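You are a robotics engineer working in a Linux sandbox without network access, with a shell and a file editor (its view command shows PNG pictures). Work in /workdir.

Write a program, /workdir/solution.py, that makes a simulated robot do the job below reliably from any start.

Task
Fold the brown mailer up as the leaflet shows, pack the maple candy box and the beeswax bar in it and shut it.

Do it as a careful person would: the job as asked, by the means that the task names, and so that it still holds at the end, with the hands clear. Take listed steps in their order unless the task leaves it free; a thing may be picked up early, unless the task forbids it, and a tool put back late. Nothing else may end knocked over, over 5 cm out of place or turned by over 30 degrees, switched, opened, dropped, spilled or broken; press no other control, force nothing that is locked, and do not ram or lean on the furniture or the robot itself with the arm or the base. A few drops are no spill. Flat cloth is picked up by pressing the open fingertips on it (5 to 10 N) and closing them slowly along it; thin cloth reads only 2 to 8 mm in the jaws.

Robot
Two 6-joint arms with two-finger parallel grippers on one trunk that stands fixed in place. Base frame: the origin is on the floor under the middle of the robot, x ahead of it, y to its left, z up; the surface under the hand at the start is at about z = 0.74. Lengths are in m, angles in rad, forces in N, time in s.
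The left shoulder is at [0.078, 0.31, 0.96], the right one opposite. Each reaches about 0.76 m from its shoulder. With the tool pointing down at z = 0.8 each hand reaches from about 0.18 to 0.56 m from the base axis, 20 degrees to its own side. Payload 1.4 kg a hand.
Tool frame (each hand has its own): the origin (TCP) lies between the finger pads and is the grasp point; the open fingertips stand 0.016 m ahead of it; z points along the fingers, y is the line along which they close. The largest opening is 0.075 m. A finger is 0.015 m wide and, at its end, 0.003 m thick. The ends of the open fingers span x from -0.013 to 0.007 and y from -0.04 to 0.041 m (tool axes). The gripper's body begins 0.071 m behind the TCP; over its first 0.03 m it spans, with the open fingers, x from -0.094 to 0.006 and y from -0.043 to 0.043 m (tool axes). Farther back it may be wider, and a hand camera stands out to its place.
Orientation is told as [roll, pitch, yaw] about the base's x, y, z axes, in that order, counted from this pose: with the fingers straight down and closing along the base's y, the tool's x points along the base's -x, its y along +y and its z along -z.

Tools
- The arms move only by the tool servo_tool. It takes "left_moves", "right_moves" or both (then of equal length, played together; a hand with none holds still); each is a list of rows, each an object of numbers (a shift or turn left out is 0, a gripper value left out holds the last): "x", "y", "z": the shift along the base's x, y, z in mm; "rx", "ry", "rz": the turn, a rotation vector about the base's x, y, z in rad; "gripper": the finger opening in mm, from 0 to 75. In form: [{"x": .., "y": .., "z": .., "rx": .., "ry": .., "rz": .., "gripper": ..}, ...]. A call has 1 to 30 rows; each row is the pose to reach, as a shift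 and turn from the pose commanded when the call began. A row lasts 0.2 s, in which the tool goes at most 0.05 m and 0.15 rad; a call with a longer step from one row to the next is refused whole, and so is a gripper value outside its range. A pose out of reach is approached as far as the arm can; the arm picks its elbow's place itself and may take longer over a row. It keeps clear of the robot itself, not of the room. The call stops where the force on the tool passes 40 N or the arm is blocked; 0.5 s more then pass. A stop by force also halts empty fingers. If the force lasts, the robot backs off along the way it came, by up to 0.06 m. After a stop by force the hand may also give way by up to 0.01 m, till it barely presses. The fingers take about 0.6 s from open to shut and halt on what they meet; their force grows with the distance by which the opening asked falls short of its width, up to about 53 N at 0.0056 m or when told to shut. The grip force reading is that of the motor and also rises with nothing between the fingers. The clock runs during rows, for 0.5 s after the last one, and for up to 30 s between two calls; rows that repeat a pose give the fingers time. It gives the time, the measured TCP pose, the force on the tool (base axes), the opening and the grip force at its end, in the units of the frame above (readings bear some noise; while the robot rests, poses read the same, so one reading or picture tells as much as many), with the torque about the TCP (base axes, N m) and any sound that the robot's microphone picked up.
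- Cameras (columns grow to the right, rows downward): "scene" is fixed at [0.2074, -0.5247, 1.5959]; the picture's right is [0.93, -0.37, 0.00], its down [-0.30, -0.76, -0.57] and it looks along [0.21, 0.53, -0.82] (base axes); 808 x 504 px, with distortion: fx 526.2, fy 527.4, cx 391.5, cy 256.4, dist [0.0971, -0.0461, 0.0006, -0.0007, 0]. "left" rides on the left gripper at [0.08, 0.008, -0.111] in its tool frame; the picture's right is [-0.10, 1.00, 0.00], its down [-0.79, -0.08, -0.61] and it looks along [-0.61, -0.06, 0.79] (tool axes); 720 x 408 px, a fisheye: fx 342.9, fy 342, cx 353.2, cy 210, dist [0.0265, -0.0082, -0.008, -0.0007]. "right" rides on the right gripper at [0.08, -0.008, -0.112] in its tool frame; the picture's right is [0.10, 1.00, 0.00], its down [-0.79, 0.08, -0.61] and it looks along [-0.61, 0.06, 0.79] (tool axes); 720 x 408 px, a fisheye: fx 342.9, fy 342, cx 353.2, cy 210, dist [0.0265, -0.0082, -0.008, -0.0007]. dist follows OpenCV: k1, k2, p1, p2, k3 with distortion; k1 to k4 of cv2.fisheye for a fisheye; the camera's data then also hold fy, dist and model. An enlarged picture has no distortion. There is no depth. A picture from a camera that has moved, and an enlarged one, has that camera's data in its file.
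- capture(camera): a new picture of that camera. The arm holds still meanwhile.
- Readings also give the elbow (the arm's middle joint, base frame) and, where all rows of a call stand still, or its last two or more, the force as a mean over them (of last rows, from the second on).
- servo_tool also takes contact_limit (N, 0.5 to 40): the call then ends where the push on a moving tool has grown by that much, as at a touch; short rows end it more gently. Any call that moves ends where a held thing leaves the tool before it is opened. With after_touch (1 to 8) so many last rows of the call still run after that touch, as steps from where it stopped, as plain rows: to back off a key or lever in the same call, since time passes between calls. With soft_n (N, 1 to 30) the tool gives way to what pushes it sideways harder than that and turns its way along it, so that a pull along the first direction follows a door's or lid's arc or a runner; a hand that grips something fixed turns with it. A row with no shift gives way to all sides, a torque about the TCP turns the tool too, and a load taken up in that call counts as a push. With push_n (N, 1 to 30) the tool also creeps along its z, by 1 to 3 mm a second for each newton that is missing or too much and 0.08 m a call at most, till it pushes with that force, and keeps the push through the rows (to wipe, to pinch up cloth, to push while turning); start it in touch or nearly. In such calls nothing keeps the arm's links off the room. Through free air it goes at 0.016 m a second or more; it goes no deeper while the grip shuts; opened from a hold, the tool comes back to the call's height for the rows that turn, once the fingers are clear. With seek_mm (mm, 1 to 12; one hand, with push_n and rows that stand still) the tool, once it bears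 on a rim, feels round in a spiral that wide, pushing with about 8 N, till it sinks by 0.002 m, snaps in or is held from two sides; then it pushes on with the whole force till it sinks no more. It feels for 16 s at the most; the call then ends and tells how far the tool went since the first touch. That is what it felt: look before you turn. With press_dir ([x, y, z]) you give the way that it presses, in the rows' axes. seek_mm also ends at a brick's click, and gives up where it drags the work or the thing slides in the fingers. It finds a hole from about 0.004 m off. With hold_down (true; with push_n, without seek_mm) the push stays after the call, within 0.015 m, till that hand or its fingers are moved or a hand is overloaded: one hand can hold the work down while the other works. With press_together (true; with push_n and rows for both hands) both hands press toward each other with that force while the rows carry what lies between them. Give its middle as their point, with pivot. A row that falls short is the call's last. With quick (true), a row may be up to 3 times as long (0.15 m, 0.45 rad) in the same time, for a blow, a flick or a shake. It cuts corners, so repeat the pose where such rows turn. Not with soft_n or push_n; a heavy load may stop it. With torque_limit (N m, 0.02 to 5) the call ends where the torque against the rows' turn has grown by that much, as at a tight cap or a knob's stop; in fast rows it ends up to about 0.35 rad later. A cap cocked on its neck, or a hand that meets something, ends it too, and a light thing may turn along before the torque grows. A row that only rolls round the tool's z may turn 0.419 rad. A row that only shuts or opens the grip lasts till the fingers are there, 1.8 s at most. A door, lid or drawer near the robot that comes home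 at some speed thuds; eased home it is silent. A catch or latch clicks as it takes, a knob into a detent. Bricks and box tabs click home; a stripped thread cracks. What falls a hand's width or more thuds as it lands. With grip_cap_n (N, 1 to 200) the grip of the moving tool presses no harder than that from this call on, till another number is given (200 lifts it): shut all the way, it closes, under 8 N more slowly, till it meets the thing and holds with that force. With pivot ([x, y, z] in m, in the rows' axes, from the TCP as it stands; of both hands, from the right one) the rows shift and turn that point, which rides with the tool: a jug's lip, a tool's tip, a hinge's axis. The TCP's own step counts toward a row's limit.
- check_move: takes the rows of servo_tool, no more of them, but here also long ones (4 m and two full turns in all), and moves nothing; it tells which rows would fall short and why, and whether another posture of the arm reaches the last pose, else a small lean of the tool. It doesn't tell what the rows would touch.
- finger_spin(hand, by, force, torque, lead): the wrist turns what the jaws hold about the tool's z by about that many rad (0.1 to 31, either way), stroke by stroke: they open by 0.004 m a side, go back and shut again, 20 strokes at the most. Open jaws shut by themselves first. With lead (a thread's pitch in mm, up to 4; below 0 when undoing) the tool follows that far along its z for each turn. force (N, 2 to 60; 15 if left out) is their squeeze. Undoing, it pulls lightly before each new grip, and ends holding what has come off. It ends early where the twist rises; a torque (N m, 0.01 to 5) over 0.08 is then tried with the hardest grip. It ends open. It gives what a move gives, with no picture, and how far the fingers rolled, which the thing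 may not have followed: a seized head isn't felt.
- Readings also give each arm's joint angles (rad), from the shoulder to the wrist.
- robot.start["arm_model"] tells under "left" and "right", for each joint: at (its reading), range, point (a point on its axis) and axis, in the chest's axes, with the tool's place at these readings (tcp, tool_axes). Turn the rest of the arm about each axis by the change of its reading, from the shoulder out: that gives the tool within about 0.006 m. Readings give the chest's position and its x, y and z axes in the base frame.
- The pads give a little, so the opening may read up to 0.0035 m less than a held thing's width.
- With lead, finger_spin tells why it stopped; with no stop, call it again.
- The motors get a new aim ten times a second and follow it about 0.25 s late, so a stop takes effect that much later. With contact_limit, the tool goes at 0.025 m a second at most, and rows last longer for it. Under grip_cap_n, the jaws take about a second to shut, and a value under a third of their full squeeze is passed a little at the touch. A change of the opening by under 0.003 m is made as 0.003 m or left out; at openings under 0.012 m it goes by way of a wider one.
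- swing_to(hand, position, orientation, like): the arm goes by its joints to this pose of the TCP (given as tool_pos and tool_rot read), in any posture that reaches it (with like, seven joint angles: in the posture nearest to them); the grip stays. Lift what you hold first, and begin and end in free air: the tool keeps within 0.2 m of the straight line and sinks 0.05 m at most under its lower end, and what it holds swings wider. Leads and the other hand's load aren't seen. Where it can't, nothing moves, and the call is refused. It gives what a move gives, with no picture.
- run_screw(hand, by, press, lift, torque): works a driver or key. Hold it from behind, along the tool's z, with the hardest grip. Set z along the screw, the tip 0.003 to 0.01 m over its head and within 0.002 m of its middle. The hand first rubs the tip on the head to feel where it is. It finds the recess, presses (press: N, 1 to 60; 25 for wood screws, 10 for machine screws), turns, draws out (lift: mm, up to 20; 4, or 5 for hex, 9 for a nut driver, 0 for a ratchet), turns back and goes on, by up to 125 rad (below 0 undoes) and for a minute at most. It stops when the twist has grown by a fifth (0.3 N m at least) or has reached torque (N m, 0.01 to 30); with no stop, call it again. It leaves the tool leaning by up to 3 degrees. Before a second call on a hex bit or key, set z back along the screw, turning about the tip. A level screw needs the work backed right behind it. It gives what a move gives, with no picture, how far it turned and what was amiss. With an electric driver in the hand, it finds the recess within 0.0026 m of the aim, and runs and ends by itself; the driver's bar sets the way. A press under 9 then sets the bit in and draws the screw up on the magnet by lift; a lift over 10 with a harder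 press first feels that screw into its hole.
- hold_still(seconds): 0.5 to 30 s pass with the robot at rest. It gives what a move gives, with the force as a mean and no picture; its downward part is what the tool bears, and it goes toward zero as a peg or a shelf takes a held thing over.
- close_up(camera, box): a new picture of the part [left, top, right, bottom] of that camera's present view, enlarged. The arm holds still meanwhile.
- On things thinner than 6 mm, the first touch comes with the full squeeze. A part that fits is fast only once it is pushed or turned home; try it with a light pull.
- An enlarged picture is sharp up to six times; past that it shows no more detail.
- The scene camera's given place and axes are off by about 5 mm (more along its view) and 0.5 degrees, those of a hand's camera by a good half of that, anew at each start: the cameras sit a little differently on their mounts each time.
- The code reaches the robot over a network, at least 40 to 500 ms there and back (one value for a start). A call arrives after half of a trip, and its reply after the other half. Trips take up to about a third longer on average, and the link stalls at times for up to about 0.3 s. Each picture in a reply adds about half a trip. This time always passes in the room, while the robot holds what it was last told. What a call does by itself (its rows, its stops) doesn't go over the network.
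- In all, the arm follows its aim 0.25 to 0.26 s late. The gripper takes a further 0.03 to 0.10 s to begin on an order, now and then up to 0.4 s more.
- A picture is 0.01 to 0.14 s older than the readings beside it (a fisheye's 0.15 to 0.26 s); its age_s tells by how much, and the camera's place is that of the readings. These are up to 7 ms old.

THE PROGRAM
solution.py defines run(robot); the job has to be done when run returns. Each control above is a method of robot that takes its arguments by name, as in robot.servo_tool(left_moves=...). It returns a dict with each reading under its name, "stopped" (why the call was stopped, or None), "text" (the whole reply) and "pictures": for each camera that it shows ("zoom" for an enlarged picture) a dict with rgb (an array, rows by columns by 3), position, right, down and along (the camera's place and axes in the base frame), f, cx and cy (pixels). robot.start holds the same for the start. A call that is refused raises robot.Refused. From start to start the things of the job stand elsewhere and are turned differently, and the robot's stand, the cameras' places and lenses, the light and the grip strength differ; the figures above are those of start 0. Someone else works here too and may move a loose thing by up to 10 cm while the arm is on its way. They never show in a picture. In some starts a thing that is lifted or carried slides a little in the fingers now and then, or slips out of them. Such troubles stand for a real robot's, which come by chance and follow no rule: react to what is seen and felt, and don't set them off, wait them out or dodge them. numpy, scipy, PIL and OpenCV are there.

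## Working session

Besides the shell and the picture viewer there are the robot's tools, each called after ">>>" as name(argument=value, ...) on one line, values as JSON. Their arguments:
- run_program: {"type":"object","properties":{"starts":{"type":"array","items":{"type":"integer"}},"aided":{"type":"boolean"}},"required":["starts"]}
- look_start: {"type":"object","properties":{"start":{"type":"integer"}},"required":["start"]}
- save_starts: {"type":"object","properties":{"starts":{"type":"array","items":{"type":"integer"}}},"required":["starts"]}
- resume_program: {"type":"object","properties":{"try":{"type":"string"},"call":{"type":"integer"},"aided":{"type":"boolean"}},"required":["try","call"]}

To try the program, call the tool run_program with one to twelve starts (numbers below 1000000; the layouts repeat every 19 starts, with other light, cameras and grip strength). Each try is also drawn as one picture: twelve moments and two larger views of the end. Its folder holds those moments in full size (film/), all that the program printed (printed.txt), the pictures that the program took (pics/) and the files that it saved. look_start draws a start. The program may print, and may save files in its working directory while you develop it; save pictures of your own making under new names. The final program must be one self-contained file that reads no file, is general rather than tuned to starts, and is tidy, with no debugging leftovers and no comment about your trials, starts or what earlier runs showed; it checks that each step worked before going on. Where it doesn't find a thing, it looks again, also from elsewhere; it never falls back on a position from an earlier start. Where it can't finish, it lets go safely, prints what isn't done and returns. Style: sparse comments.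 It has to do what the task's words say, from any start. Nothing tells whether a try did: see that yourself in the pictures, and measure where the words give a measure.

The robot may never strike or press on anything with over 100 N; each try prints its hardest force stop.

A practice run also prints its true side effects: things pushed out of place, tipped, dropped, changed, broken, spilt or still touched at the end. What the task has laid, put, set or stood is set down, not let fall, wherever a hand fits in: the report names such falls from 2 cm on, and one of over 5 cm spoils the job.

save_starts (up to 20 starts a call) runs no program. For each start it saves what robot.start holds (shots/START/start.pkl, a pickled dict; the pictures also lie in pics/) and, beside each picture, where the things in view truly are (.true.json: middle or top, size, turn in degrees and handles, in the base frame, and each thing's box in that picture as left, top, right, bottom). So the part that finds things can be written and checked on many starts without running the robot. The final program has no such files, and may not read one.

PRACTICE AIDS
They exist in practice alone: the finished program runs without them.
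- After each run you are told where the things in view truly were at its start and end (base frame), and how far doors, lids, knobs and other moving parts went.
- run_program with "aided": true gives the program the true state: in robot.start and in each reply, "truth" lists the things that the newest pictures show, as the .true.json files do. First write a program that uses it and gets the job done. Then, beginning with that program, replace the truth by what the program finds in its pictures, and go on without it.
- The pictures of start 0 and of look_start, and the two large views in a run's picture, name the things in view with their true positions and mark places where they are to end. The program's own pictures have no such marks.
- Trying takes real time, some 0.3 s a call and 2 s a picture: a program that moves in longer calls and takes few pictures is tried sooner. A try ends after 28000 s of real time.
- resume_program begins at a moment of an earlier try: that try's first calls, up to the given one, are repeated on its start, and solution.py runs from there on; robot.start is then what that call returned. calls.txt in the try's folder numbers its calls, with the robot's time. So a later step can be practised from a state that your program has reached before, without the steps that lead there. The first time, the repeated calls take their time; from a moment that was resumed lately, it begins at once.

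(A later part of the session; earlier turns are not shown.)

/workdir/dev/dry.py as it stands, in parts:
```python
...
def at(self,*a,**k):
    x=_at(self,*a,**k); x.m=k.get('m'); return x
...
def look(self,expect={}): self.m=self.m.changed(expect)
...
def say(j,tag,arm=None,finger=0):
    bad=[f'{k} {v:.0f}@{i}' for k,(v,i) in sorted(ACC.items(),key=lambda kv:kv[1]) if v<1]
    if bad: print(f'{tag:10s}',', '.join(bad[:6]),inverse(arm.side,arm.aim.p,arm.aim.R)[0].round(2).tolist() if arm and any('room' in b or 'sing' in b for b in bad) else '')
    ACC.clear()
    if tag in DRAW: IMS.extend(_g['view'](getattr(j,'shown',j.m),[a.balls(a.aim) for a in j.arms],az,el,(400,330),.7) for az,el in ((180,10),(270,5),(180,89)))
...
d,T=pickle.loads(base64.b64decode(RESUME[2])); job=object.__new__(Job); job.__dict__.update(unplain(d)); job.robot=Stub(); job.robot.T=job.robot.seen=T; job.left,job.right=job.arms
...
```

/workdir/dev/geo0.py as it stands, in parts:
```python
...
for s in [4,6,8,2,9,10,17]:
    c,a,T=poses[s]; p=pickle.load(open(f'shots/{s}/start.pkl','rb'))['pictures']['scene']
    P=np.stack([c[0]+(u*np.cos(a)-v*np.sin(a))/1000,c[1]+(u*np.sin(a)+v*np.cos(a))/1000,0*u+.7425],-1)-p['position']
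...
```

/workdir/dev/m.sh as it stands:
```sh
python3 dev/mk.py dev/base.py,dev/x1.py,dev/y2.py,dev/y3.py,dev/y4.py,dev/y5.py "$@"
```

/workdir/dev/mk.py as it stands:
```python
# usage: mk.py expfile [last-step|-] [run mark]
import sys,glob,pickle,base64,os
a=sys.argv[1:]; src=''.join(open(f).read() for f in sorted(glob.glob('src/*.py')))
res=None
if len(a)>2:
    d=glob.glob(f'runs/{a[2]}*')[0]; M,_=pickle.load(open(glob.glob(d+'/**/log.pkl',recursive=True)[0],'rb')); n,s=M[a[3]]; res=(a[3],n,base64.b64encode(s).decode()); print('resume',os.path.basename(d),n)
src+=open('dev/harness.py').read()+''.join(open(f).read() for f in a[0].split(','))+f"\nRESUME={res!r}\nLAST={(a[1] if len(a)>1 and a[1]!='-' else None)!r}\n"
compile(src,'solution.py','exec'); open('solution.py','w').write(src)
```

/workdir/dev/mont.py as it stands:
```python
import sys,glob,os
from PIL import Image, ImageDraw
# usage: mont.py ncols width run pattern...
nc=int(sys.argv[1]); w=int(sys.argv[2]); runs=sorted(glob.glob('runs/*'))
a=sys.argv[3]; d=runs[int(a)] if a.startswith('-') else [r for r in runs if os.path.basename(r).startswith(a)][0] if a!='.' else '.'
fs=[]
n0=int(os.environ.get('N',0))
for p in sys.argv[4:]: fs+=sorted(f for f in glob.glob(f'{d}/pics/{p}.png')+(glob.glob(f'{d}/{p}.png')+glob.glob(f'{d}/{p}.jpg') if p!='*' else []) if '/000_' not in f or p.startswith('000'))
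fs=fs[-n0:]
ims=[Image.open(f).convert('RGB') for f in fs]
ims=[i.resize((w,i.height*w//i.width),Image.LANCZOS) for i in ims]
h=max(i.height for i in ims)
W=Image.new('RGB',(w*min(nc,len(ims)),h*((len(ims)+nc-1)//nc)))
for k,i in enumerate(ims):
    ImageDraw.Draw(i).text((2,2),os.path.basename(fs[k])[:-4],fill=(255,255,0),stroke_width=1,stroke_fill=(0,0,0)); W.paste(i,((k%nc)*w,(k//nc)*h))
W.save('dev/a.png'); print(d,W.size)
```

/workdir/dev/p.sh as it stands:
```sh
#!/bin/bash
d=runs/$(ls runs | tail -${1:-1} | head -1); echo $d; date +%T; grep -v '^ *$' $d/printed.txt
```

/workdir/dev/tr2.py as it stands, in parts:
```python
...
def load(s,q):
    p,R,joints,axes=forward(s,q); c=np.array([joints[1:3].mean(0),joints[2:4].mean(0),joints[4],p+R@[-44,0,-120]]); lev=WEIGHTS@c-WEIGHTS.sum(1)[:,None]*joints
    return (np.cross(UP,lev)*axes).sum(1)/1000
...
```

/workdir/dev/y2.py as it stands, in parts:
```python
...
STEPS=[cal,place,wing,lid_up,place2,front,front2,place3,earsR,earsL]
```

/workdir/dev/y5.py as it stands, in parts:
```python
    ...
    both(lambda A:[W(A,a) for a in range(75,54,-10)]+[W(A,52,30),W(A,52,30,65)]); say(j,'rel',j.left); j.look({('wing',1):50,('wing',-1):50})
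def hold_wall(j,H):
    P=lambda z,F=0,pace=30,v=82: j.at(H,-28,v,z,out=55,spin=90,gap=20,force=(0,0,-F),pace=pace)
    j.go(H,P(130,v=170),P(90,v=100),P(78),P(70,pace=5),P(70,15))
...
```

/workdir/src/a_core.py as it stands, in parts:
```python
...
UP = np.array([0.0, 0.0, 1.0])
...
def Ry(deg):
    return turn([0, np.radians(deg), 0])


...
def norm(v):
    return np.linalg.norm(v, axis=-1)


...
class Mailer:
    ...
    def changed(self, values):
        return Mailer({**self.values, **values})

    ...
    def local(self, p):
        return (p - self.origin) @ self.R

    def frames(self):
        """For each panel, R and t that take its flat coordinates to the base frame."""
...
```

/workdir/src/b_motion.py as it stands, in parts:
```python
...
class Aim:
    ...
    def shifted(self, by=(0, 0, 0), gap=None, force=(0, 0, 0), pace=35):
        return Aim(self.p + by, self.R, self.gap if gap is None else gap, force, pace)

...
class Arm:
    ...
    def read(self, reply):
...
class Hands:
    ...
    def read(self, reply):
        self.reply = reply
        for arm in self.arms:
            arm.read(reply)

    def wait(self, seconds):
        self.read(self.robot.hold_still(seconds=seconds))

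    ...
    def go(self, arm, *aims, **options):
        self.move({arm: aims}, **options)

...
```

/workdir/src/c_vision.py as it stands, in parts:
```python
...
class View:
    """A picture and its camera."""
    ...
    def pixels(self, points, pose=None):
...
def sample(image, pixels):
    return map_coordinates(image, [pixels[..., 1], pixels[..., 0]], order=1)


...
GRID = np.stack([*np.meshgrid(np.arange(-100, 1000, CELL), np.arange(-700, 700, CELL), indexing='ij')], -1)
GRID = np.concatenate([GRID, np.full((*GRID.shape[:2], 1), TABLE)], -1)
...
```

View /workdir/dev/a.png

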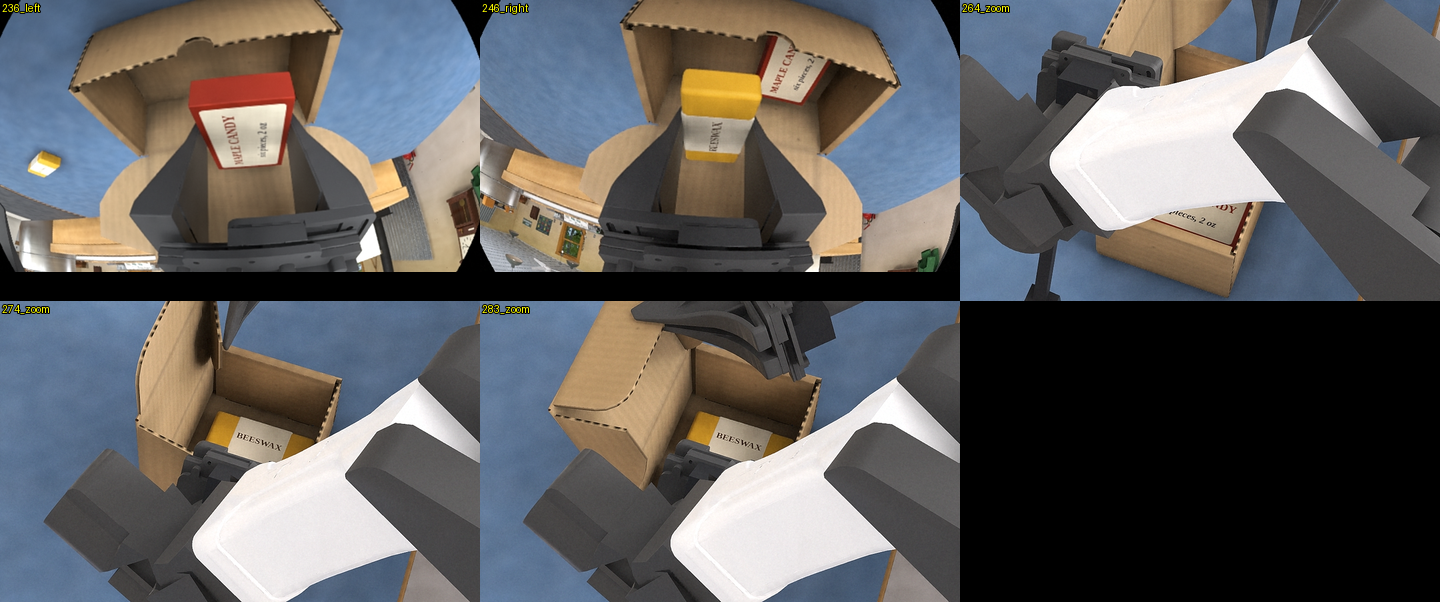

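```bash
cd /workdir && cat > dev/y6.py <<'EOF'
def shut(j):
    A,H=j.right,j.left; j.look(); l0,t0=j.m['lid'],j.m['tuck']
    def pts(l,t,r=42,s=55):
        m=j.m.changed({'lid':l,'tuck':t,'back':90}); F=m.frames()
        return m,j.m.local(F['tuck'][0]@[221.6+r,0,0]+F['tuck'][1]),j.m.local(F['lid'][0]@[117.1+s,0,0]+F['lid'][1])
    def S(l,t,F=1.5,pace=8,up=0):
        m,f,b=pts(l,t); d=f-b; roll=min(15,np.degrees(np.arctan2(d[2],-d[0]))); gap=min(72,norm(d))
        c=f+Ry(roll)@[gap/2,0,0]+UP*up
        return j.at(A,*c,out=25,spin=90,roll=-roll,gap=gap,force=(0,0,-F),pace=pace,m=m)
    def B(l,F=3,roll=0,gap=75,pace=6):
        m,f,b=pts(l,np.interp(l,[60,90],[106,90]))
        return j.at(A,*(b-Ry(roll)@[gap/2,0,0]),out=25,spin=90,roll=-roll,gap=gap,force=(0,0,-F),pace=pace,m=m)
    j.go(A,j.at(A,0,130,235,out=40,spin=70,gap=72),S(l0,t0,0,20,40),S(l0,t0,0,10,8)); say(j,'over',A); j.robot.capture(camera='left')
    for l,t in ((20,68),(35,85)):
        j.go(A,S(l,t)); say(j,f'{l} {t}',A)
    j.robot.capture(camera='left')
    j.go(A,S(45,102),S(52,115),S(54,120)); say(j,'54 120',A); j.robot.capture(camera='left'); j.robot.capture(camera='right')
    j.go(A,S(63,120)); say(j,'63 120',A)
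    j.go(A,B(66,roll=-5,gap=62),B(72)); say(j,'72',A); j.robot.capture(camera='left')
    j.go(A,B(85,4),B(92,6),rest=3); say(j,'92',A); j.wait(10); say(j,'held',A)
    j.go(A,B(90,0),B(90,0).shifted(UP*70,pace=10)); say(j,'off',A); j.wait(10); say(j,'later',A); j.robot.capture(camera='left')
STEPS+=[shut]
EOF
sed -i 's#dev/y5.py#dev/y5.py,dev/y6.py#' dev/m.sh; dev/m.sh - 078 tuck && python3 dev/dry.py
```

```text
resume 078_start4 230
-- shut
over       r:room -77@1 [0.56, 1.04, 0.41, 1.54, 1.07, -0.89]
20 68      r:room 1@0 [0.6, 0.76, 1.06, 1.24, 1.07, -0.84]
off        r:body/tuck -19@1, r:tuck -14@1 
```

```bash
cd /workdir && sed -i 's/out=25,spin=90/out=45,spin=90/g; s/235,out=40/235,out=55/; s/S(l0,t0,0,20,40)/S(l0,t0,0,20,30)/' dev/y6.py; dev/m.sh - 078 tuck && python3 dev/dry.py
```

```text
resume 078_start4 230
-- shut
off        r:body/tuck -18@1, r:tuck -13@1 
```

>>> resume_program(try="078_start4", call=230, aided=true)

```text
start 4: the program ran to its end; ended at 615 s after 17 calls; force stops 0; side effects: none; picture: runs/079_start4/film.png
truly, at the start (base frame, m): brown mailer middle [0.419, 0.02, 0.741], turned -72.0 degrees; maple candy box middle [0.542, 0.26, 0.749], turned -105.0 degrees; brown mailer inside top [0.423, 0.021, 0.743], turned -72.0 degrees; beeswax bar middle [0.485, -0.336, 0.748], turned 107.0 degrees; brown mailer right front ear middle [0.372, -0.109, 0.741], turned to -0.0 degrees (shut 90.0, open 0.0); brown mailer front wall middle [0.338, -0.006, 0.741], turned to 0.0 degrees (shut 90.0, open 0.0); brown mailer right outer wall middle [0.455, -0.094, 0.741], turned to -0.0 degrees (shut 90.0, open 0.0); brown mailer right wall top middle [0.466, -0.128, 0.741], turned to 0.0 degrees (shut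 90.0, open 0.0); brown mailer right inner wall middle [0.476, -0.16, 0.741], turned to 0.0 degrees (shut 90.0, open 0.0); brown mailer left front ear middle [0.306, 0.098, 0.741], turned to -0.0 degrees (shut 90.0, open 0.0); brown mailer right back ear middle [0.532, -0.058, 0.741], turned to 0.0 degrees (shut 90.0, open 0.0); brown mailer back wall middle [0.5, 0.046, 0.741], turned to -0.0 degrees (shut 90.0, open 0.0); brown mailer left outer wall middle [0.382, 0.134, 0.741], turned to -0.0 degrees (shut 90.0, open 0.0); brown mailer left inner wall middle [0.361, 0.2, 0.741], turned to 0.0 degrees (shut 90.0, open 0.0); brown mailer left wall top middle [0.372, 0.167, 0.741], turned to 0.0 degrees (shut 90.0, open 0.0); brown mailer right lid wing middle [0.611, -0.024, 0.741], turned to 0.0 degrees (shut 90.0, open 0.0)
truly, at the end (base frame, m): brown mailer middle [0.39, 0.008, 0.741], turned -93.0 degrees; brown mailer lid middle [0.39, 0.007, 0.802], turned to 91.5 degrees (shut 90.0, open 0.0); brown mailer right wall top middle [0.385, -0.078, 0.805], turned to 80.7 degrees (shut 90.0, open 0.0); brown mailer front wall middle [0.336, 0.01, 0.773], turned to 89.3 degrees (shut 90.0, open 0.0); brown mailer tuck flap middle [0.339, 0.01, 0.772], turned to 88.1 degrees (shut 90.0, open 0.0); brown mailer left wall top middle [0.394, 0.093, 0.805], turned to 89.1 degrees (shut 90.0, open 0.0); brown mailer left outer wall middle [0.395, 0.096, 0.773], turned to 89.6 degrees (shut 90.0, open 0.0); brown mailer right lid wing middle [0.387, -0.069, 0.779], turned to 90.5 degrees (shut 90.0, open 0.0); brown mailer left inner wall middle [0.394, 0.089, 0.774], turned to 90.3 degrees (shut 90.0, open 0.0); brown mailer right front ear middle [0.355, -0.076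, 0.772], turned to 89.5 degrees (shut 90.0, open 0.0); brown mailer right inner wall middle [0.385, -0.074, 0.775], turned to 98.6 degrees (shut 90.0, open 0.0); brown mailer right outer wall middle [0.385, -0.081, 0.773], turned to 89.6 degrees (shut 90.0, open 0.0); brown mailer back wall middle [0.443, 0.005, 0.773], turned to 91.0 degrees (shut 90.0, open 0.0)
truly, parts that move: brown mailer right front ear turns from 90 (shut) to 0 (open) degrees: -0 at the start, -0 to 90 on the way, 89.5 at the end; brown mailer front wall turns from 90 (shut) to 0 (open) degrees: 0 at the start, 0 to 89.5 on the way, 89.3 at the end; brown mailer right outer wall turns from 90 (shut) to 0 (open) degrees: -0 at the start, -0 to 90.4 on the way, 89.6 at the end; brown mailer right wall top turns from 90 (shut) to 0 (open) degrees: 0 at the start, 0 to 80.7 on the way, 80.7 at the end; brown mailer right inner wall turns from 90 (shut) to 0 (open) degrees: 0 at the start, 0 to 98.8 on the way, 98.6 at the end; brown mailer left front ear turns from 90 (shut) to 0 (open) degrees: -0 at the start, -0 to -0 on the way, -0 at the end; brown mailer right back ear turns from 90 (shut) to 0 (open) degrees: 0 at the start, 0 to 90 on the way, 89.5 at the end; brown mailer back wall turns from 90 (shut) to 0 (open) degrees: -0 at the start, -0 to 91.2 on the way, 91 at the end
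```

```bash
cd /workdir && dev/p.sh | grep -v tight | cut -c1-200; N=6 python3 dev/mont.py 3 480 -1 '*'
```

```text
runs/079_start4
13:26:17
231   577s over       r [ 45.3   2.4 188.9] e[-0.7  2.4 -0.8] F[-0.1  0.4  1.2] g72 | 381,6,0,-2d,t0 front=90? back=91 lid=4 tuck=56 Lfe=90? Lbe=90? Lo=90 Lt=89 Li=90 Lw=90 Rfe=90? Rbe=90 Ro=90 Rt=81 
233   579s 20 68      r [  7.8   2.8 153.8] e[-3.3  2.8 -2.5] F[ 2.5 -0.1  1.4] g72 | 381,6,0,-2d,t0 lid=18 tuck=77
234   582s 35 85      r [ -6.9   1.7 126.6] e[2.5 1.7 5.3] F[2.  1.  3.2] g68 | 381,6,0,-2d,t0 lid=28 tuck=93
237   585s 54 120     r [-17.5  -1.4  95.2] e[-4.5 -1.4  4.1] F[-0.1 -0.6  2.6] g47 | 389,8,0,-3d,t0 lid=58 tuck=106
240   587s 63 120     r [-23.4  -3.5  81.6] e[-7.1 -3.5  1.3] F[-2.2  1.   4.5] g48 | 390,8,0,-3d,t0 lid=68 tuck=104
241   588s 72         r [-22.4  -2.1  86.2] e[13.  -2.1  3.3] F[-1.2  2.2  3.6] g75 | 392,8,0,-3d,t0 
243   591s 92         r [-31.6   2.8  64.8] e[6.9 2.8 0.9] F[-2.4  5.6 13.9] g75 | 390,7,0,-3d,t0 lid=92 tuck=88
244   602s held       r [-31.7   2.7  65. ] e[6.8 2.7 1. ] F[-2.2  3.4 11.9] g75 | 390,8,0,-3d,t0 
245   604s off        r [-33.1  -0.4 136.7] e[ 5.4 -0.4  0.8] F[ 0.1  0.2 -0.7] g75 | 390,8,0,-3d,t0 
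246   615s later      r [-34.7   1.1 135.8] e[ 3.8  1.1 -0.1] F[ 0.6 -0.6 -1.1] g75 | 390,8,0,-3d,t0 
247   615s MARK shut  | 390,8,0,-3d,t0 front=89 back=91 lid=92 tuck=88 Lfe=90? Lbe=90? Lo=90 Lt=89 Li=90? Lw=90 Rfe=90? Rbe=90? Ro=90 Rt=81 Ri=99 Rw=90
real 47
runs/079_start4 (1440, 544)
```

View /workdir/dev/a.png

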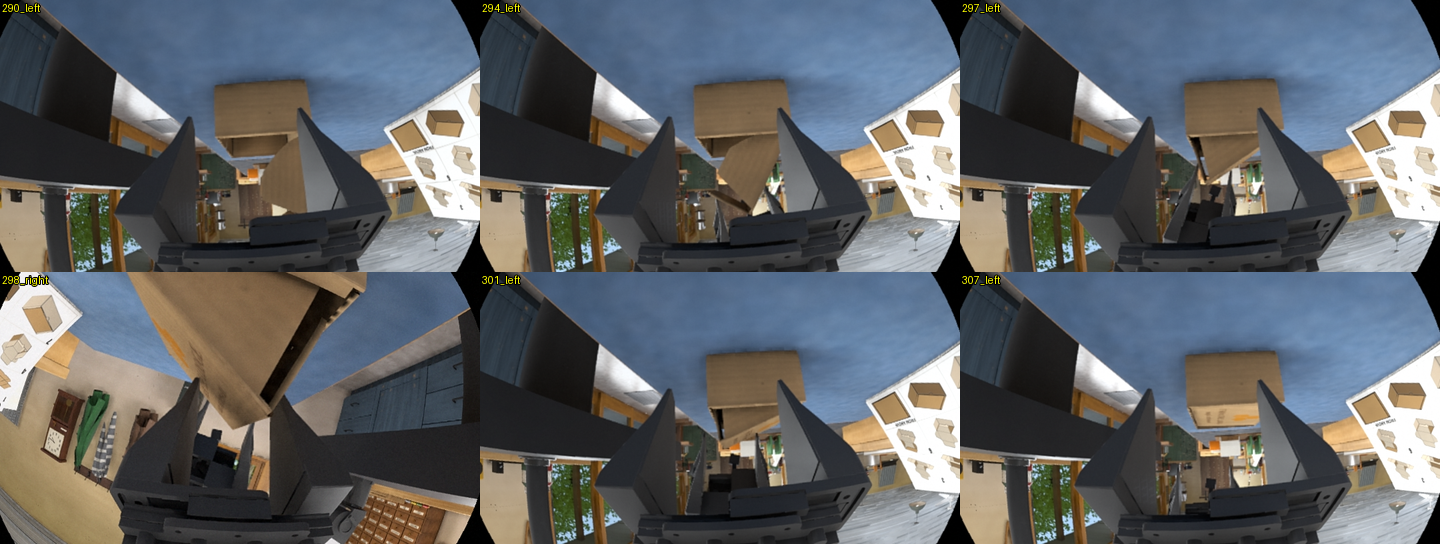

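```bash
cd /workdir && python3 - <<'EOF'
s=open('/workdir/dev/y6.py').read()
s=s.replace("r=42,s=55","r=48,s=55").replace("gap=gap,force=(0,0,-F),pace=pace,m=m)\n    def B","gap=gap,force=(np.interp(l+t,[90,150],[0,2.5]),0,-F),pace=pace,m=m)\n    def B")
s=s.replace("    def pts(","    hold_wall(j,H)\n    def pts(")
s=s.replace("((20,68),(35,85))","((18,72),(30,92))").replace("S(45,102),S(52,115),S(54,120)","S(40,106,2),S(48,118,2),S(52,122)")
s=s.replace("B(85,4),B(92,6)","B(85,3),B(90,4)")
open('/workdir/dev/y6.py','w').write(s)
EOF
dev/m.sh - 078 tuck && python3 dev/dry.py
```

```text
resume 078_start4 230
-- shut
54 120     r:body/lid -1@2, r:body/tuck -0@2 
63 120     r:body/lid -1@0, r:body/tuck 0@0 
off        r:body/tuck -18@1, r:tuck -13@1 
```

>>> resume_program(try="078_start4", call=230, aided=true)

```text
start 4: the program ran to its end; ended at 617 s after 17 calls; force stops 0; side effects: gift box lid is still touched; gift box left roll is still touched; picture: runs/080_start4/film.png
truly, at the start (base frame, m): brown mailer middle [0.419, 0.02, 0.741], turned -72.0 degrees; maple candy box middle [0.542, 0.26, 0.749], turned -105.0 degrees; brown mailer inside top [0.423, 0.021, 0.743], turned -72.0 degrees; beeswax bar middle [0.485, -0.336, 0.748], turned 107.0 degrees; brown mailer right front ear middle [0.372, -0.109, 0.741], turned to -0.0 degrees (shut 90.0, open 0.0); brown mailer front wall middle [0.338, -0.006, 0.741], turned to 0.0 degrees (shut 90.0, open 0.0); brown mailer right outer wall middle [0.455, -0.094, 0.741], turned to -0.0 degrees (shut 90.0, open 0.0); brown mailer right wall top middle [0.466, -0.128, 0.741], turned to 0.0 degrees (shut 90.0, open 0.0); brown mailer right inner wall middle [0.476, -0.16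, 0.741], turned to 0.0 degrees (shut 90.0, open 0.0); brown mailer left front ear middle [0.306, 0.098, 0.741], turned to -0.0 degrees (shut 90.0, open 0.0); brown mailer right back ear middle [0.532, -0.058, 0.741], turned to 0.0 degrees (shut 90.0, open 0.0); brown mailer back wall middle [0.5, 0.046, 0.741], turned to -0.0 degrees (shut 90.0, open 0.0); brown mailer left outer wall middle [0.382, 0.134, 0.741], turned to -0.0 degrees (shut 90.0, open 0.0); brown mailer left inner wall middle [0.361, 0.2, 0.741], turned to 0.0 degrees (shut 90.0, open 0.0); brown mailer left wall top middle [0.372, 0.167, 0.741], turned to 0.0 degrees (shut 90.0, open 0.0); brown mailer right lid wing middle [0.611, -0.024, 0.741], turned to 0.0 degrees (shut 90.0, open 0.0)
truly, at the end (base frame, m): brown mailer middle [0.375, 0.003, 0.741], turned -95.0 degrees; maple candy box middle [0.375, 0.035, 0.752], turned 174.0 degrees; beeswax bar middle [0.367, -0.032, 0.751], turned 175.0 degrees; brown mailer tuck flap middle [0.352, 0.005, 0.894], turned to 69.1 degrees (shut 90.0, open 0.0); brown mailer left wall top middle [0.383, 0.087, 0.805], turned to 89.1 degrees (shut 90.0, open 0.0); brown mailer left lid wing middle [0.39, 0.079, 0.84], turned to 90.0 degrees (shut 90.0, open 0.0); brown mailer left front ear middle [0.353, 0.09, 0.772], turned to 89.7 degrees (shut 90.0, open 0.0); brown mailer left outer wall middle [0.384, 0.091, 0.773], turned to 90.2 degrees (shut 90.0, open 0.0); brown mailer left inner wall middle [0.383, 0.083, 0.774], turned to 90.2 degrees (shut 90.0, open 0.0); brown mailer lid middle [0.403, 0.0, 0.851], turned to 26.4 degrees (shut 90.0, open 0.0); brown mailer right lid wing middle [0.376, -0.074, 0.84], turned to 90.4 degrees (shut 90.0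, open 0.0); brown mailer front wall middle [0.321, 0.008, 0.773], turned to 89.5 degrees (shut 90.0, open 0.0); brown mailer right wall top middle [0.367, -0.082, 0.805], turned to 80.7 degrees (shut 90.0, open 0.0); brown mailer back wall middle [0.428, -0.002, 0.773], turned to 91.2 degrees (shut 90.0, open 0.0); brown mailer right inner wall middle [0.367, -0.078, 0.775], turned to 98.6 degrees (shut 90.0, open 0.0); brown mailer right front ear middle [0.337, -0.079, 0.772], turned to 89.5 degrees (shut 90.0, open 0.0)
truly, parts that move: brown mailer right front ear turns from 90 (shut) to 0 (open) degrees: -0 at the start, -0 to 89.5 on the way, 89.5 at the end; brown mailer front wall turns from 90 (shut) to 0 (open) degrees: 0 at the start, 0 to 89.5 on the way, 89.5 at the end; brown mailer right outer wall turns from 90 (shut) to 0 (open) degrees: -0 at the start, -0 to 89.6 on the way, 89.6 at the end; brown mailer right wall top turns from 90 (shut) to 0 (open) degrees: 0 at the start, 0 to 80.7 on the way, 80.7 at the end; brown mailer right inner wall turns from 90 (shut) to 0 (open) degrees: 0 at the start, 0 to 98.6 on the way, 98.6 at the end; brown mailer left front ear turns from 90 (shut) to 0 (open) degrees: -0 at the start, -0 to 89.7 on the way, 89.7 at the end; brown mailer right back ear turns from 90 (shut) to 0 (open) degrees: 0 at the start, 0 to 0 on the way, 0 at the end; brown mailer back wall turns from 90 (shut) to 0 (open) degrees: -0 at the start, -0 to 91.2 on the way, 91.2 at the end
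```

```bash
cd /workdir && dev/p.sh | grep -v tight | cut -c1-200
```

```text
runs/080_start4
13:28:43
232   580s over       r [ 39.   -0.4 189.9] e[-1.8 -0.4 -2.9] F[0.5 0.3 0.6] g72 | 381,6,0,-2d,t0 front=90 back=91 lid=4 tuck=56 Lfe=90? Lbe=90? Lo=90 Lt=89 Li=90 Lw=90 Rfe=90? Rbe=90? Ro=90 Rt=81 Ri=
234   583s 18 72      r [  3.9   4.5 153.5] e[-4.6  4.5 -2.5] F[ 2.2 -0.2  1. ] g72 | 381,6,0,-2d,t0 lid=17 tuck=78
235   585s 30 92      r [ -0.9   2.7 125.8] e[5.1 2.7 4. ] F[ 1.4 -0.2  1.8] g69 | 381,6,0,-2d,t0 lid=24 tuck=100
237   587s 54 120     r [  5.3   2.  102. ] e[16.9  2.  11.6] F[ 1.7 -1.4  0.9] g50 | 381,6,0,-2d,t0 lid=27 tuck=126
240   589s 63 120     r [ 1.3  1.1 91.5] e[17.5  1.1 14.2] F[-1.7  1.7  6. ] g50 | 381,6,0,-2d,t0 lid=36 Lw=92
241   591s 72         r [  9.4  -2.7 111.1] e[44.7 -2.7 28.3] F[-3.1  5.2 11.5] g75 | 381,6,0,-2d,t0 back=88 lid=15 tuck=87 Lw=90
243   593s 92         r [ 11.7  -5.4 109.9] e[50.2 -5.4 44. ] F[-5.7 11.7 23. ] g75 | 381,6,0,-2d,t0 back=84 lid=21
244   604s held       r [ 11.4  -5.7 109.3] e[49.9 -5.7 43.4] F[-5.5 10.3 22.2] g75 | 382,6,0,-2d,t0 
245   606s off        r [-28.    1.9 140.6] e[10.5  1.9  4.7] F[ 0.5  0.1 -0.6] g75 | 375,3,0,-5d,t0 back=91 lid=26 tuck=69
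246   616s later      r [-28.9   1.6 140.4] e[9.6 1.6 4.5] F[ 1.8  0.4 -0.6] g75 | 375,3,0,-5d,t0 
247   616s MARK shut  | 375,3,0,-5d,t0 front=90 back=91 lid=26 tuck=69 Lfe=90? Lbe=90? Lo=90 Lt=89 Li=90? Lw=90 Rfe=90? Rbe=90? Ro=90 Rt=81 Ri=99 Rw=90
real 75
```

```bash
cd /workdir && python3 - <<'EOF'
s=open('/workdir/dev/y6.py').read()
s=s.replace("[0,2.5])","[0,1.0])").replace("    hold_wall(j,H)\n","")
s=s.replace("j.go(A,S(40,106,2),S(48,118,2),S(52,122)); say(j,'54 120',A); j.robot.capture(camera='left'); j.robot.capture(camera='right')","j.go(A,S(36,108,2),S(40,122,2),S(42,128,2)); say(j,'42 128',A); j.robot.capture(camera='right')").replace("S(63,120))","S(52,124),S(63,120))")
open('/workdir/dev/y6.py','w').write(s)
EOF
dev/m.sh - 078 tuck
```

```text
resume 078_start4 230
```

>>> resume_program(try="078_start4", call=230, aided=true)

```text
start 4: the program ran to its end; ended at 613 s after 15 calls; force stops 0; side effects: none; picture: runs/081_start4/film.png
truly, at the start (base frame, m): brown mailer middle [0.419, 0.02, 0.741], turned -72.0 degrees; maple candy box middle [0.542, 0.26, 0.749], turned -105.0 degrees; brown mailer inside top [0.423, 0.021, 0.743], turned -72.0 degrees; beeswax bar middle [0.485, -0.336, 0.748], turned 107.0 degrees; brown mailer right front ear middle [0.372, -0.109, 0.741], turned to -0.0 degrees (shut 90.0, open 0.0); brown mailer front wall middle [0.338, -0.006, 0.741], turned to 0.0 degrees (shut 90.0, open 0.0); brown mailer right outer wall middle [0.455, -0.094, 0.741], turned to -0.0 degrees (shut 90.0, open 0.0); brown mailer right wall top middle [0.466, -0.128, 0.741], turned to 0.0 degrees (shut 90.0, open 0.0); brown mailer right inner wall middle [0.476, -0.16, 0.741], turned to 0.0 degrees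 (shut 90.0, open 0.0); brown mailer left front ear middle [0.306, 0.098, 0.741], turned to -0.0 degrees (shut 90.0, open 0.0); brown mailer right back ear middle [0.532, -0.058, 0.741], turned to 0.0 degrees (shut 90.0, open 0.0); brown mailer back wall middle [0.5, 0.046, 0.741], turned to -0.0 degrees (shut 90.0, open 0.0); brown mailer left outer wall middle [0.382, 0.134, 0.741], turned to -0.0 degrees (shut 90.0, open 0.0); brown mailer left inner wall middle [0.361, 0.2, 0.741], turned to 0.0 degrees (shut 90.0, open 0.0); brown mailer left wall top middle [0.372, 0.167, 0.741], turned to 0.0 degrees (shut 90.0, open 0.0); brown mailer right lid wing middle [0.611, -0.024, 0.741], turned to 0.0 degrees (shut 90.0, open 0.0)
truly, at the end (base frame, m): brown mailer middle [0.388, 0.009, 0.741], turned -93.0 degrees; maple candy box middle [0.387, 0.043, 0.752], turned 177.0 degrees; beeswax bar middle [0.383, -0.026, 0.751], turned 178.0 degrees; brown mailer tuck flap middle [0.332, 0.012, 0.856], turned to 61.3 degrees (shut 90.0, open 0.0); brown mailer lid middle [0.399, 0.009, 0.836], turned to 51.8 degrees (shut 90.0, open 0.0); brown mailer right lid wing middle [0.381, -0.067, 0.818], turned to 90.4 degrees (shut 90.0, open 0.0); brown mailer right wall top middle [0.384, -0.076, 0.805], turned to 80.7 degrees (shut 90.0, open 0.0); brown mailer front wall middle [0.334, 0.012, 0.773], turned to 89.9 degrees (shut 90.0, open 0.0); brown mailer left wall top middle [0.392, 0.094, 0.805], turned to 89.1 degrees (shut 90.0, open 0.0); brown mailer left lid wing middle [0.388, 0.086, 0.818], turned to 90.0 degrees (shut 90.0, open 0.0); brown mailer left outer wall middle [0.392, 0.098, 0.773], turned to 89.6 degrees (shut 90.0, open 0.0); brown mailer left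 front ear middle [0.362, 0.096, 0.772], turned to 89.5 degrees (shut 90.0, open 0.0); brown mailer left inner wall middle [0.392, 0.091, 0.774], turned to 90.3 degrees (shut 90.0, open 0.0); brown mailer right front ear middle [0.354, -0.074, 0.772], turned to 89.5 degrees (shut 90.0, open 0.0); brown mailer right inner wall middle [0.385, -0.072, 0.775], turned to 98.6 degrees (shut 90.0, open 0.0); brown mailer right outer wall middle [0.384, -0.079, 0.773], turned to 89.6 degrees (shut 90.0, open 0.0)
truly, parts that move: brown mailer right front ear turns from 90 (shut) to 0 (open) degrees: -0 at the start, -0 to 89.5 on the way, 89.5 at the end; brown mailer front wall turns from 90 (shut) to 0 (open) degrees: 0 at the start, 0 to 89.9 on the way, 89.9 at the end; brown mailer right outer wall turns from 90 (shut) to 0 (open) degrees: -0 at the start, -0 to 89.6 on the way, 89.6 at the end; brown mailer right wall top turns from 90 (shut) to 0 (open) degrees: 0 at the start, 0 to 80.7 on the way, 80.7 at the end; brown mailer right inner wall turns from 90 (shut) to 0 (open) degrees: 0 at the start, 0 to 98.6 on the way, 98.6 at the end; brown mailer left front ear turns from 90 (shut) to 0 (open) degrees: -0 at the start, -0 to 89.5 on the way, 89.5 at the end; brown mailer right back ear turns from 90 (shut) to 0 (open) degrees: 0 at the start, 0 to 0 on the way, 0 at the end; brown mailer back wall turns from 90 (shut) to 0 (open) degrees: -0 at the start, -0 to 91.2 on the way, 91.2 at the end
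```

```bash
cd /workdir && dev/p.sh | grep -v tight | cut -c1-200
```

```text
runs/081_start4
13:30:07
231   577s over       r [ 40.5   2.3 191.7] e[-0.4  2.3 -1.1] F[-0.1  0.4  1.3] g72 | 381,6,0,-2d,t0 front=90 back=91 lid=4 tuck=56 Lfe=90? Lbe=90? Lo=90 Lt=89 Li=90 Lw=90 Rfe=90? Rbe=90? Ro=90 Rt=81 
233   579s 18 72      r [  4.6   3.  153.7] e[-3.8  3.  -2.3] F[1.9 0.  1.2] g72 | 381,6,0,-2d,t0 lid=17 tuck=78
234   582s 30 92      r [ -4.    2.9 126. ] e[2.  2.9 4.2] F[1.4 1.3 3. ] g68 | 381,6,0,-2d,t0 lid=27 tuck=95
236   583s 42 128     r [ -9.    2.1 102.3] e[-5.3  2.1  1.5] F[-0.3  0.   2. ] g44 | 382,7,1,-2d,t0 lid=46 tuck=126
238   585s 63 120     r [-12.8  -0.4  81.5] e[ 3.4 -0.4  4.2] F[-1.1  0.5  4. ] g50 | 387,8,0,-2d,t0 lid=60 tuck=122
239   587s 72         r [-17.3  -4.3  90.1] e[18.  -4.3  7.3] F[0.  0.6 4. ] g75 | 390,10,1,-2d,t0 tuck=84
241   589s 92         r [-27.2  -4.9  71.3] e[11.3 -4.9  5.4] F[-0.7  1.9  6.2] g75 | 388,9,0,-2d,t0 lid=84 tuck=62
242   600s held       r [-27.3  -4.8  71.1] e[11.2 -4.8  5.2] F[0.1 1.  5.9] g75 | 388,9,0,-2d,t0 
243   602s off        r [-34.9  -0.1 136.6] e[ 3.6 -0.1  0.7] F[-0.3  0.5 -0.6] g75 | 388,9,0,-3d,t0 lid=52
244   613s later      r [-36.7   1.4 135.7] e[ 1.8  1.4 -0.2] F[ 0.2  0.2 -0.7] g75 | 388,9,0,-3d,t0 
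245   613s MARK shut  | 388,9,0,-3d,t0 front=90 back=91 lid=52 tuck=61 Lfe=90? Lbe=90? Lo=90 Lt=89 Li=90? Lw=90 Rfe=90? Rbe=90? Ro=90 Rt=81 Ri=99 Rw=90
real 47
```

```bash
cd /workdir && python3 - <<'EOF'
s=open('/workdir/dev/y6.py').read()
s=s.replace("j.go(A,S(52,124),S(63,120)); say(j,'63 120',A)","j.go(A,S(52,124,2.5),S(62,121,3.5),S(69,119,4)); say(j,'69 119',A); j.robot.capture(camera='left')")
s=s.replace("B(66,roll=-5,gap=62),B(72))","B(72,6,roll=-18,gap=54),B(77,8,roll=-4,gap=60),B(80,8))").replace("B(85,3),B(90,4)","B(91,10)")
open('/workdir/dev/y6.py','w').write(s)
EOF
dev/m.sh - 078 tuck
```

```text
resume 078_start4 230
```

>>> resume_program(try="078_start4", call=230, aided=true)

```text
start 4: the program ran to its end; ended at 614 s after 16 calls; force stops 0; side effects: none; picture: runs/082_start4/film.png
truly, at the start (base frame, m): brown mailer middle [0.419, 0.02, 0.741], turned -72.0 degrees; maple candy box middle [0.542, 0.26, 0.749], turned -105.0 degrees; brown mailer inside top [0.423, 0.021, 0.743], turned -72.0 degrees; beeswax bar middle [0.485, -0.336, 0.748], turned 107.0 degrees; brown mailer right front ear middle [0.372, -0.109, 0.741], turned to -0.0 degrees (shut 90.0, open 0.0); brown mailer front wall middle [0.338, -0.006, 0.741], turned to 0.0 degrees (shut 90.0, open 0.0); brown mailer right outer wall middle [0.455, -0.094, 0.741], turned to -0.0 degrees (shut 90.0, open 0.0); brown mailer right wall top middle [0.466, -0.128, 0.741], turned to 0.0 degrees (shut 90.0, open 0.0); brown mailer right inner wall middle [0.476, -0.16, 0.741], turned to 0.0 degrees (shut 90.0, open 0.0); brown mailer left front ear middle [0.306, 0.098, 0.741], turned to -0.0 degrees (shut 90.0, open 0.0); brown mailer right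 back ear middle [0.532, -0.058, 0.741], turned to 0.0 degrees (shut 90.0, open 0.0); brown mailer back wall middle [0.5, 0.046, 0.741], turned to -0.0 degrees (shut 90.0, open 0.0); brown mailer left outer wall middle [0.382, 0.134, 0.741], turned to -0.0 degrees (shut 90.0, open 0.0); brown mailer left inner wall middle [0.361, 0.2, 0.741], turned to 0.0 degrees (shut 90.0, open 0.0); brown mailer left wall top middle [0.372, 0.167, 0.741], turned to 0.0 degrees (shut 90.0, open 0.0); brown mailer right lid wing middle [0.611, -0.024, 0.741], turned to 0.0 degrees (shut 90.0, open 0.0)
truly, at the end (base frame, m): brown mailer middle [0.397, 0.01, 0.741], turned -93.0 degrees; brown mailer lid middle [0.397, 0.01, 0.802], turned to 91.5 degrees (shut 90.0, open 0.0); brown mailer right wall top middle [0.393, -0.075, 0.805], turned to 80.7 degrees (shut 90.0, open 0.0); brown mailer front wall middle [0.342, 0.012, 0.773], turned to 89.3 degrees (shut 90.0, open 0.0); brown mailer tuck flap middle [0.345, 0.012, 0.772], turned to 88.1 degrees (shut 90.0, open 0.0); brown mailer left wall top middle [0.401, 0.095, 0.805], turned to 89.0 degrees (shut 90.0, open 0.0); brown mailer left outer wall middle [0.401, 0.098, 0.773], turned to 89.6 degrees (shut 90.0, open 0.0); brown mailer left inner wall middle [0.4, 0.091, 0.774], turned to 90.3 degrees (shut 90.0, open 0.0); brown mailer right lid wing middle [0.394, -0.067, 0.779], turned to 90.4 degrees (shut 90.0, open 0.0); brown mailer right front ear middle [0.362, -0.074, 0.772], turned to 89.5 degrees (shut 90.0, open 0.0); brown mailer right inner wall middle [0.393, -0.071, 0.775], turned to 98.6 degrees (shut 90.0, open 0.0); brown mailer right outer wall middle [0.392, -0.079, 0.773], turned to 89.6 degrees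 (shut 90.0, open 0.0); brown mailer back wall middle [0.45, 0.007, 0.773], turned to 91.0 degrees (shut 90.0, open 0.0)
truly, parts that move: brown mailer right front ear turns from 90 (shut) to 0 (open) degrees: -0 at the start, -0 to 89.5 on the way, 89.5 at the end; brown mailer front wall turns from 90 (shut) to 0 (open) degrees: 0 at the start, 0 to 90.2 on the way, 89.3 at the end; brown mailer right outer wall turns from 90 (shut) to 0 (open) degrees: -0 at the start, -0 to 89.6 on the way, 89.6 at the end; brown mailer right wall top turns from 90 (shut) to 0 (open) degrees: 0 at the start, 0 to 80.7 on the way, 80.7 at the end; brown mailer right inner wall turns from 90 (shut) to 0 (open) degrees: 0 at the start, 0 to 98.6 on the way, 98.6 at the end; brown mailer left front ear turns from 90 (shut) to 0 (open) degrees: -0 at the start, -0 to -0 on the way, -0 at the end; brown mailer right back ear turns from 90 (shut) to 0 (open) degrees: 0 at the start, 0 to 0 on the way, 0 at the end; brown mailer back wall turns from 90 (shut) to 0 (open) degrees: -0 at the start, -0 to 91.2 on the way, 91 at the end
```

```bash
cd /workdir && dev/p.sh | grep -v tight | cut -c1-200
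```

```text
runs/082_start4
13:31:57
231   577s over       r [ 40.5   2.3 191.7] e[-0.4  2.3 -1.1] F[-0.1  0.4  1.3] g72 | 381,6,0,-2d,t0 front=90 back=91 lid=4 tuck=56 Lfe=90? Lbe=90? Lo=90 Lt=89 Li=90 Lw=90 Rfe=90? Rbe=90? Ro=90 Rt=81 
233   579s 18 72      r [  5.4   2.5 153.4] e[-3.1  2.5 -2.6] F[ 2.5 -0.1  1.5] g72 | 381,6,0,-2d,t0 lid=17 tuck=78
234   582s 30 92      r [ -4.    2.6 126.1] e[2.  2.6 4.3] F[0.8 1.4 2.4] g68 | 381,6,0,-2d,t0 lid=27 tuck=96
236   583s 42 128     r [ -9.9   2.5 101.5] e[-6.2  2.5  0.8] F[-0.3 -0.3  1.6] g44 | 384,7,1,-2d,t0 lid=49 tuck=123
238   585s 69 119     r [-12.3  -3.6  78.6] e[ 5.3 -3.6  8.8] F[-2.3  2.   9.1] g50 | 396,10,0,-3d,t0 lid=65 tuck=114
240   588s 72         r [-30.8   8.6  65.6] e[ 6.6  8.6 -9.9] F[-0.3 -0.5  4.4] g75 | 397,9,0,-3d,t0 lid=92 tuck=88
242   590s 92         r [-30.6   7.8  64.5] e[ 7.9  7.8 -0.4] F[-3.2  6.  18.5] g75 | 397,9,0,-3d,t0 
243   600s held       r [-30.8   7.7  64.6] e[ 7.7  7.7 -0.4] F[-3.8  4.7 17. ] g75 | 397,10,0,-3d,t0 
244   603s off        r [-34.2   0.7 139.4] e[4.3 0.7 3.5] F[ 0.3 -0.6 -0.5] g75 | 397,10,0,-3d,t0 
245   614s later      r [-35.9   2.1 138.4] e[2.6 2.1 2.5] F[-0.1  0.1 -1.9] g75 | 397,10,0,-3d,t0 
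246   614s MARK shut  | 397,10,0,-3d,t0 front=89 back=91 lid=92 tuck=88 Lfe=90? Lbe=90? Lo=90 Lt=89 Li=90? Lw=90 Rfe=90? Rbe=90? Ro=90 Rt=81 Ri=99 Rw=90
real 59
```

```bash
cd /workdir && nproc && free -g | head -2 && cat > dev/ortho.py <<'EOF'
import glob,pickle
for f in sorted(glob.glob('src/[abc]*.py')): exec(open(f).read())
ims=[]
for s in range(19):
    st=pickle.load(open(f'shots/{s}/start.pkl','rb')); v=View(st['pictures']['scene']); px=v.pixels(GRID)
    im=np.stack([sample(v.rgb[...,c],px) for c in (2,1,0)],-1).astype(np.uint8)[45:235,30:320].copy()
    for x in (200,400,600): im[(x+100)//4-45,::2]=255
    for y in (-400,0,400): im[::2,(y+700)//4-30]=255
    im=im[::-1,::-1].copy(); cv2.putText(im,str(s),(3,14),0,.5,(0,255,255),1); ims.append(im)
ims+=[im*0]
cv2.imwrite('dev/a.png',np.vstack([np.hstack(ims[i:i+5]) for i in range(0,20,5)]))
EOF
python3 dev/ortho.py
```

```text
2
               total        used        free      shared  buff/cache   available
Mem:               3           0           3           0           0           3
```

View /workdir/dev/a.png

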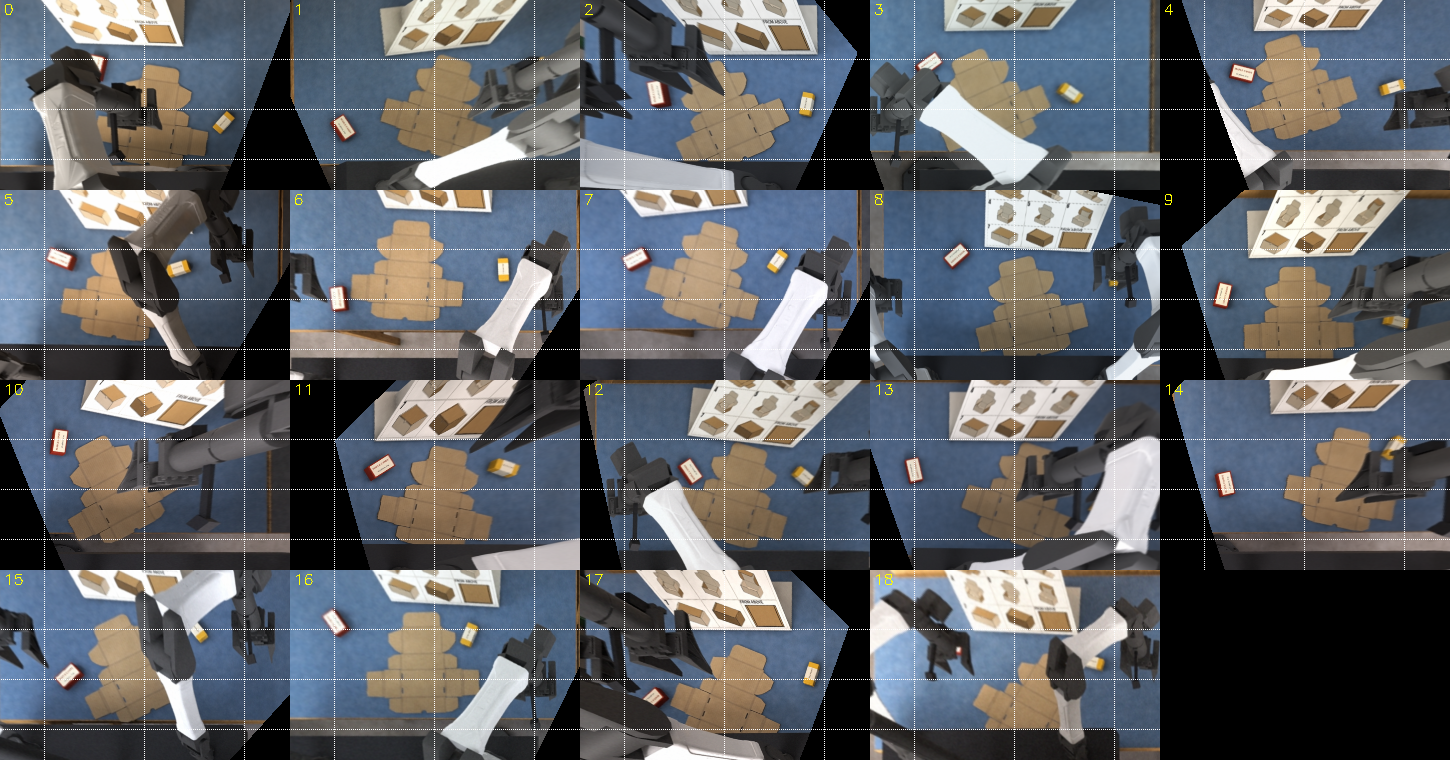

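```bash
cd /workdir && df -h . | tail -1 && du -sh runs && cat > dev/col.py <<'EOF'
import glob,pickle,json
for f in sorted(glob.glob('src/[abc]*.py')): exec(open(f).read())
np.set_printoptions(precision=2,suppress=True,linewidth=200)
ims=[]
for s in range(19):
    st=pickle.load(open(f'shots/{s}/start.pkl','rb'))
    for cam in ('scene','left','right'):
        d=json.load(open(f'shots/{s}/pics/000_{cam}.true.json')); d=d if isinstance(d,list) else d.get('things',d)
        for t in d:
            if t['name'] in('maple candy box','beeswax bar'):
                l,tp,r,b=t['box']; c=st['pictures'][cam]['rgb'][max(0,tp-6):b+6,max(0,l-6):r+6]
                if min(c.shape[:2])>14:
                    c=cv2.resize(c,(64,64)); f=cv2.GaussianBlur(c.astype(np.float32),(0,0),.7); R,G,B=np.moveaxis(f,2,0); w=(R-B)/(R+B+10)
                    m=np.zeros_like(c); m[(w>.25)&(G<.55*R)]=(255,0,0); m[(w>.5)&(G>.62*R)]=(255,255,0); m[w<-.1]=(0,0,120)
                    ims.append((t['name'],np.vstack([c,m])))
ims=[i for _,i in sorted(ims,key=lambda x:x[0])]; ims+=[ims[0]*0]*(-len(ims)%20)
cv2.imwrite('dev/a.png',np.vstack([np.hstack(ims[i:i+20]) for i in range(0,len(ims),20)])[...,::-1])
EOF
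python3 dev/col.py
```

```text
/dev/vda        252G  2.5G   79G   4% /
1006M	runsTraceback (most recent call last):
  File "/workdir/dev/col.py", line 11, in <module>
    l,tp,r,b=t['box']; c=st['pictures'][cam]['rgb'][max(0,tp-6):b+6,max(0,l-6):r+6]
             ~^^^^^^^
KeyError: 'box'
```

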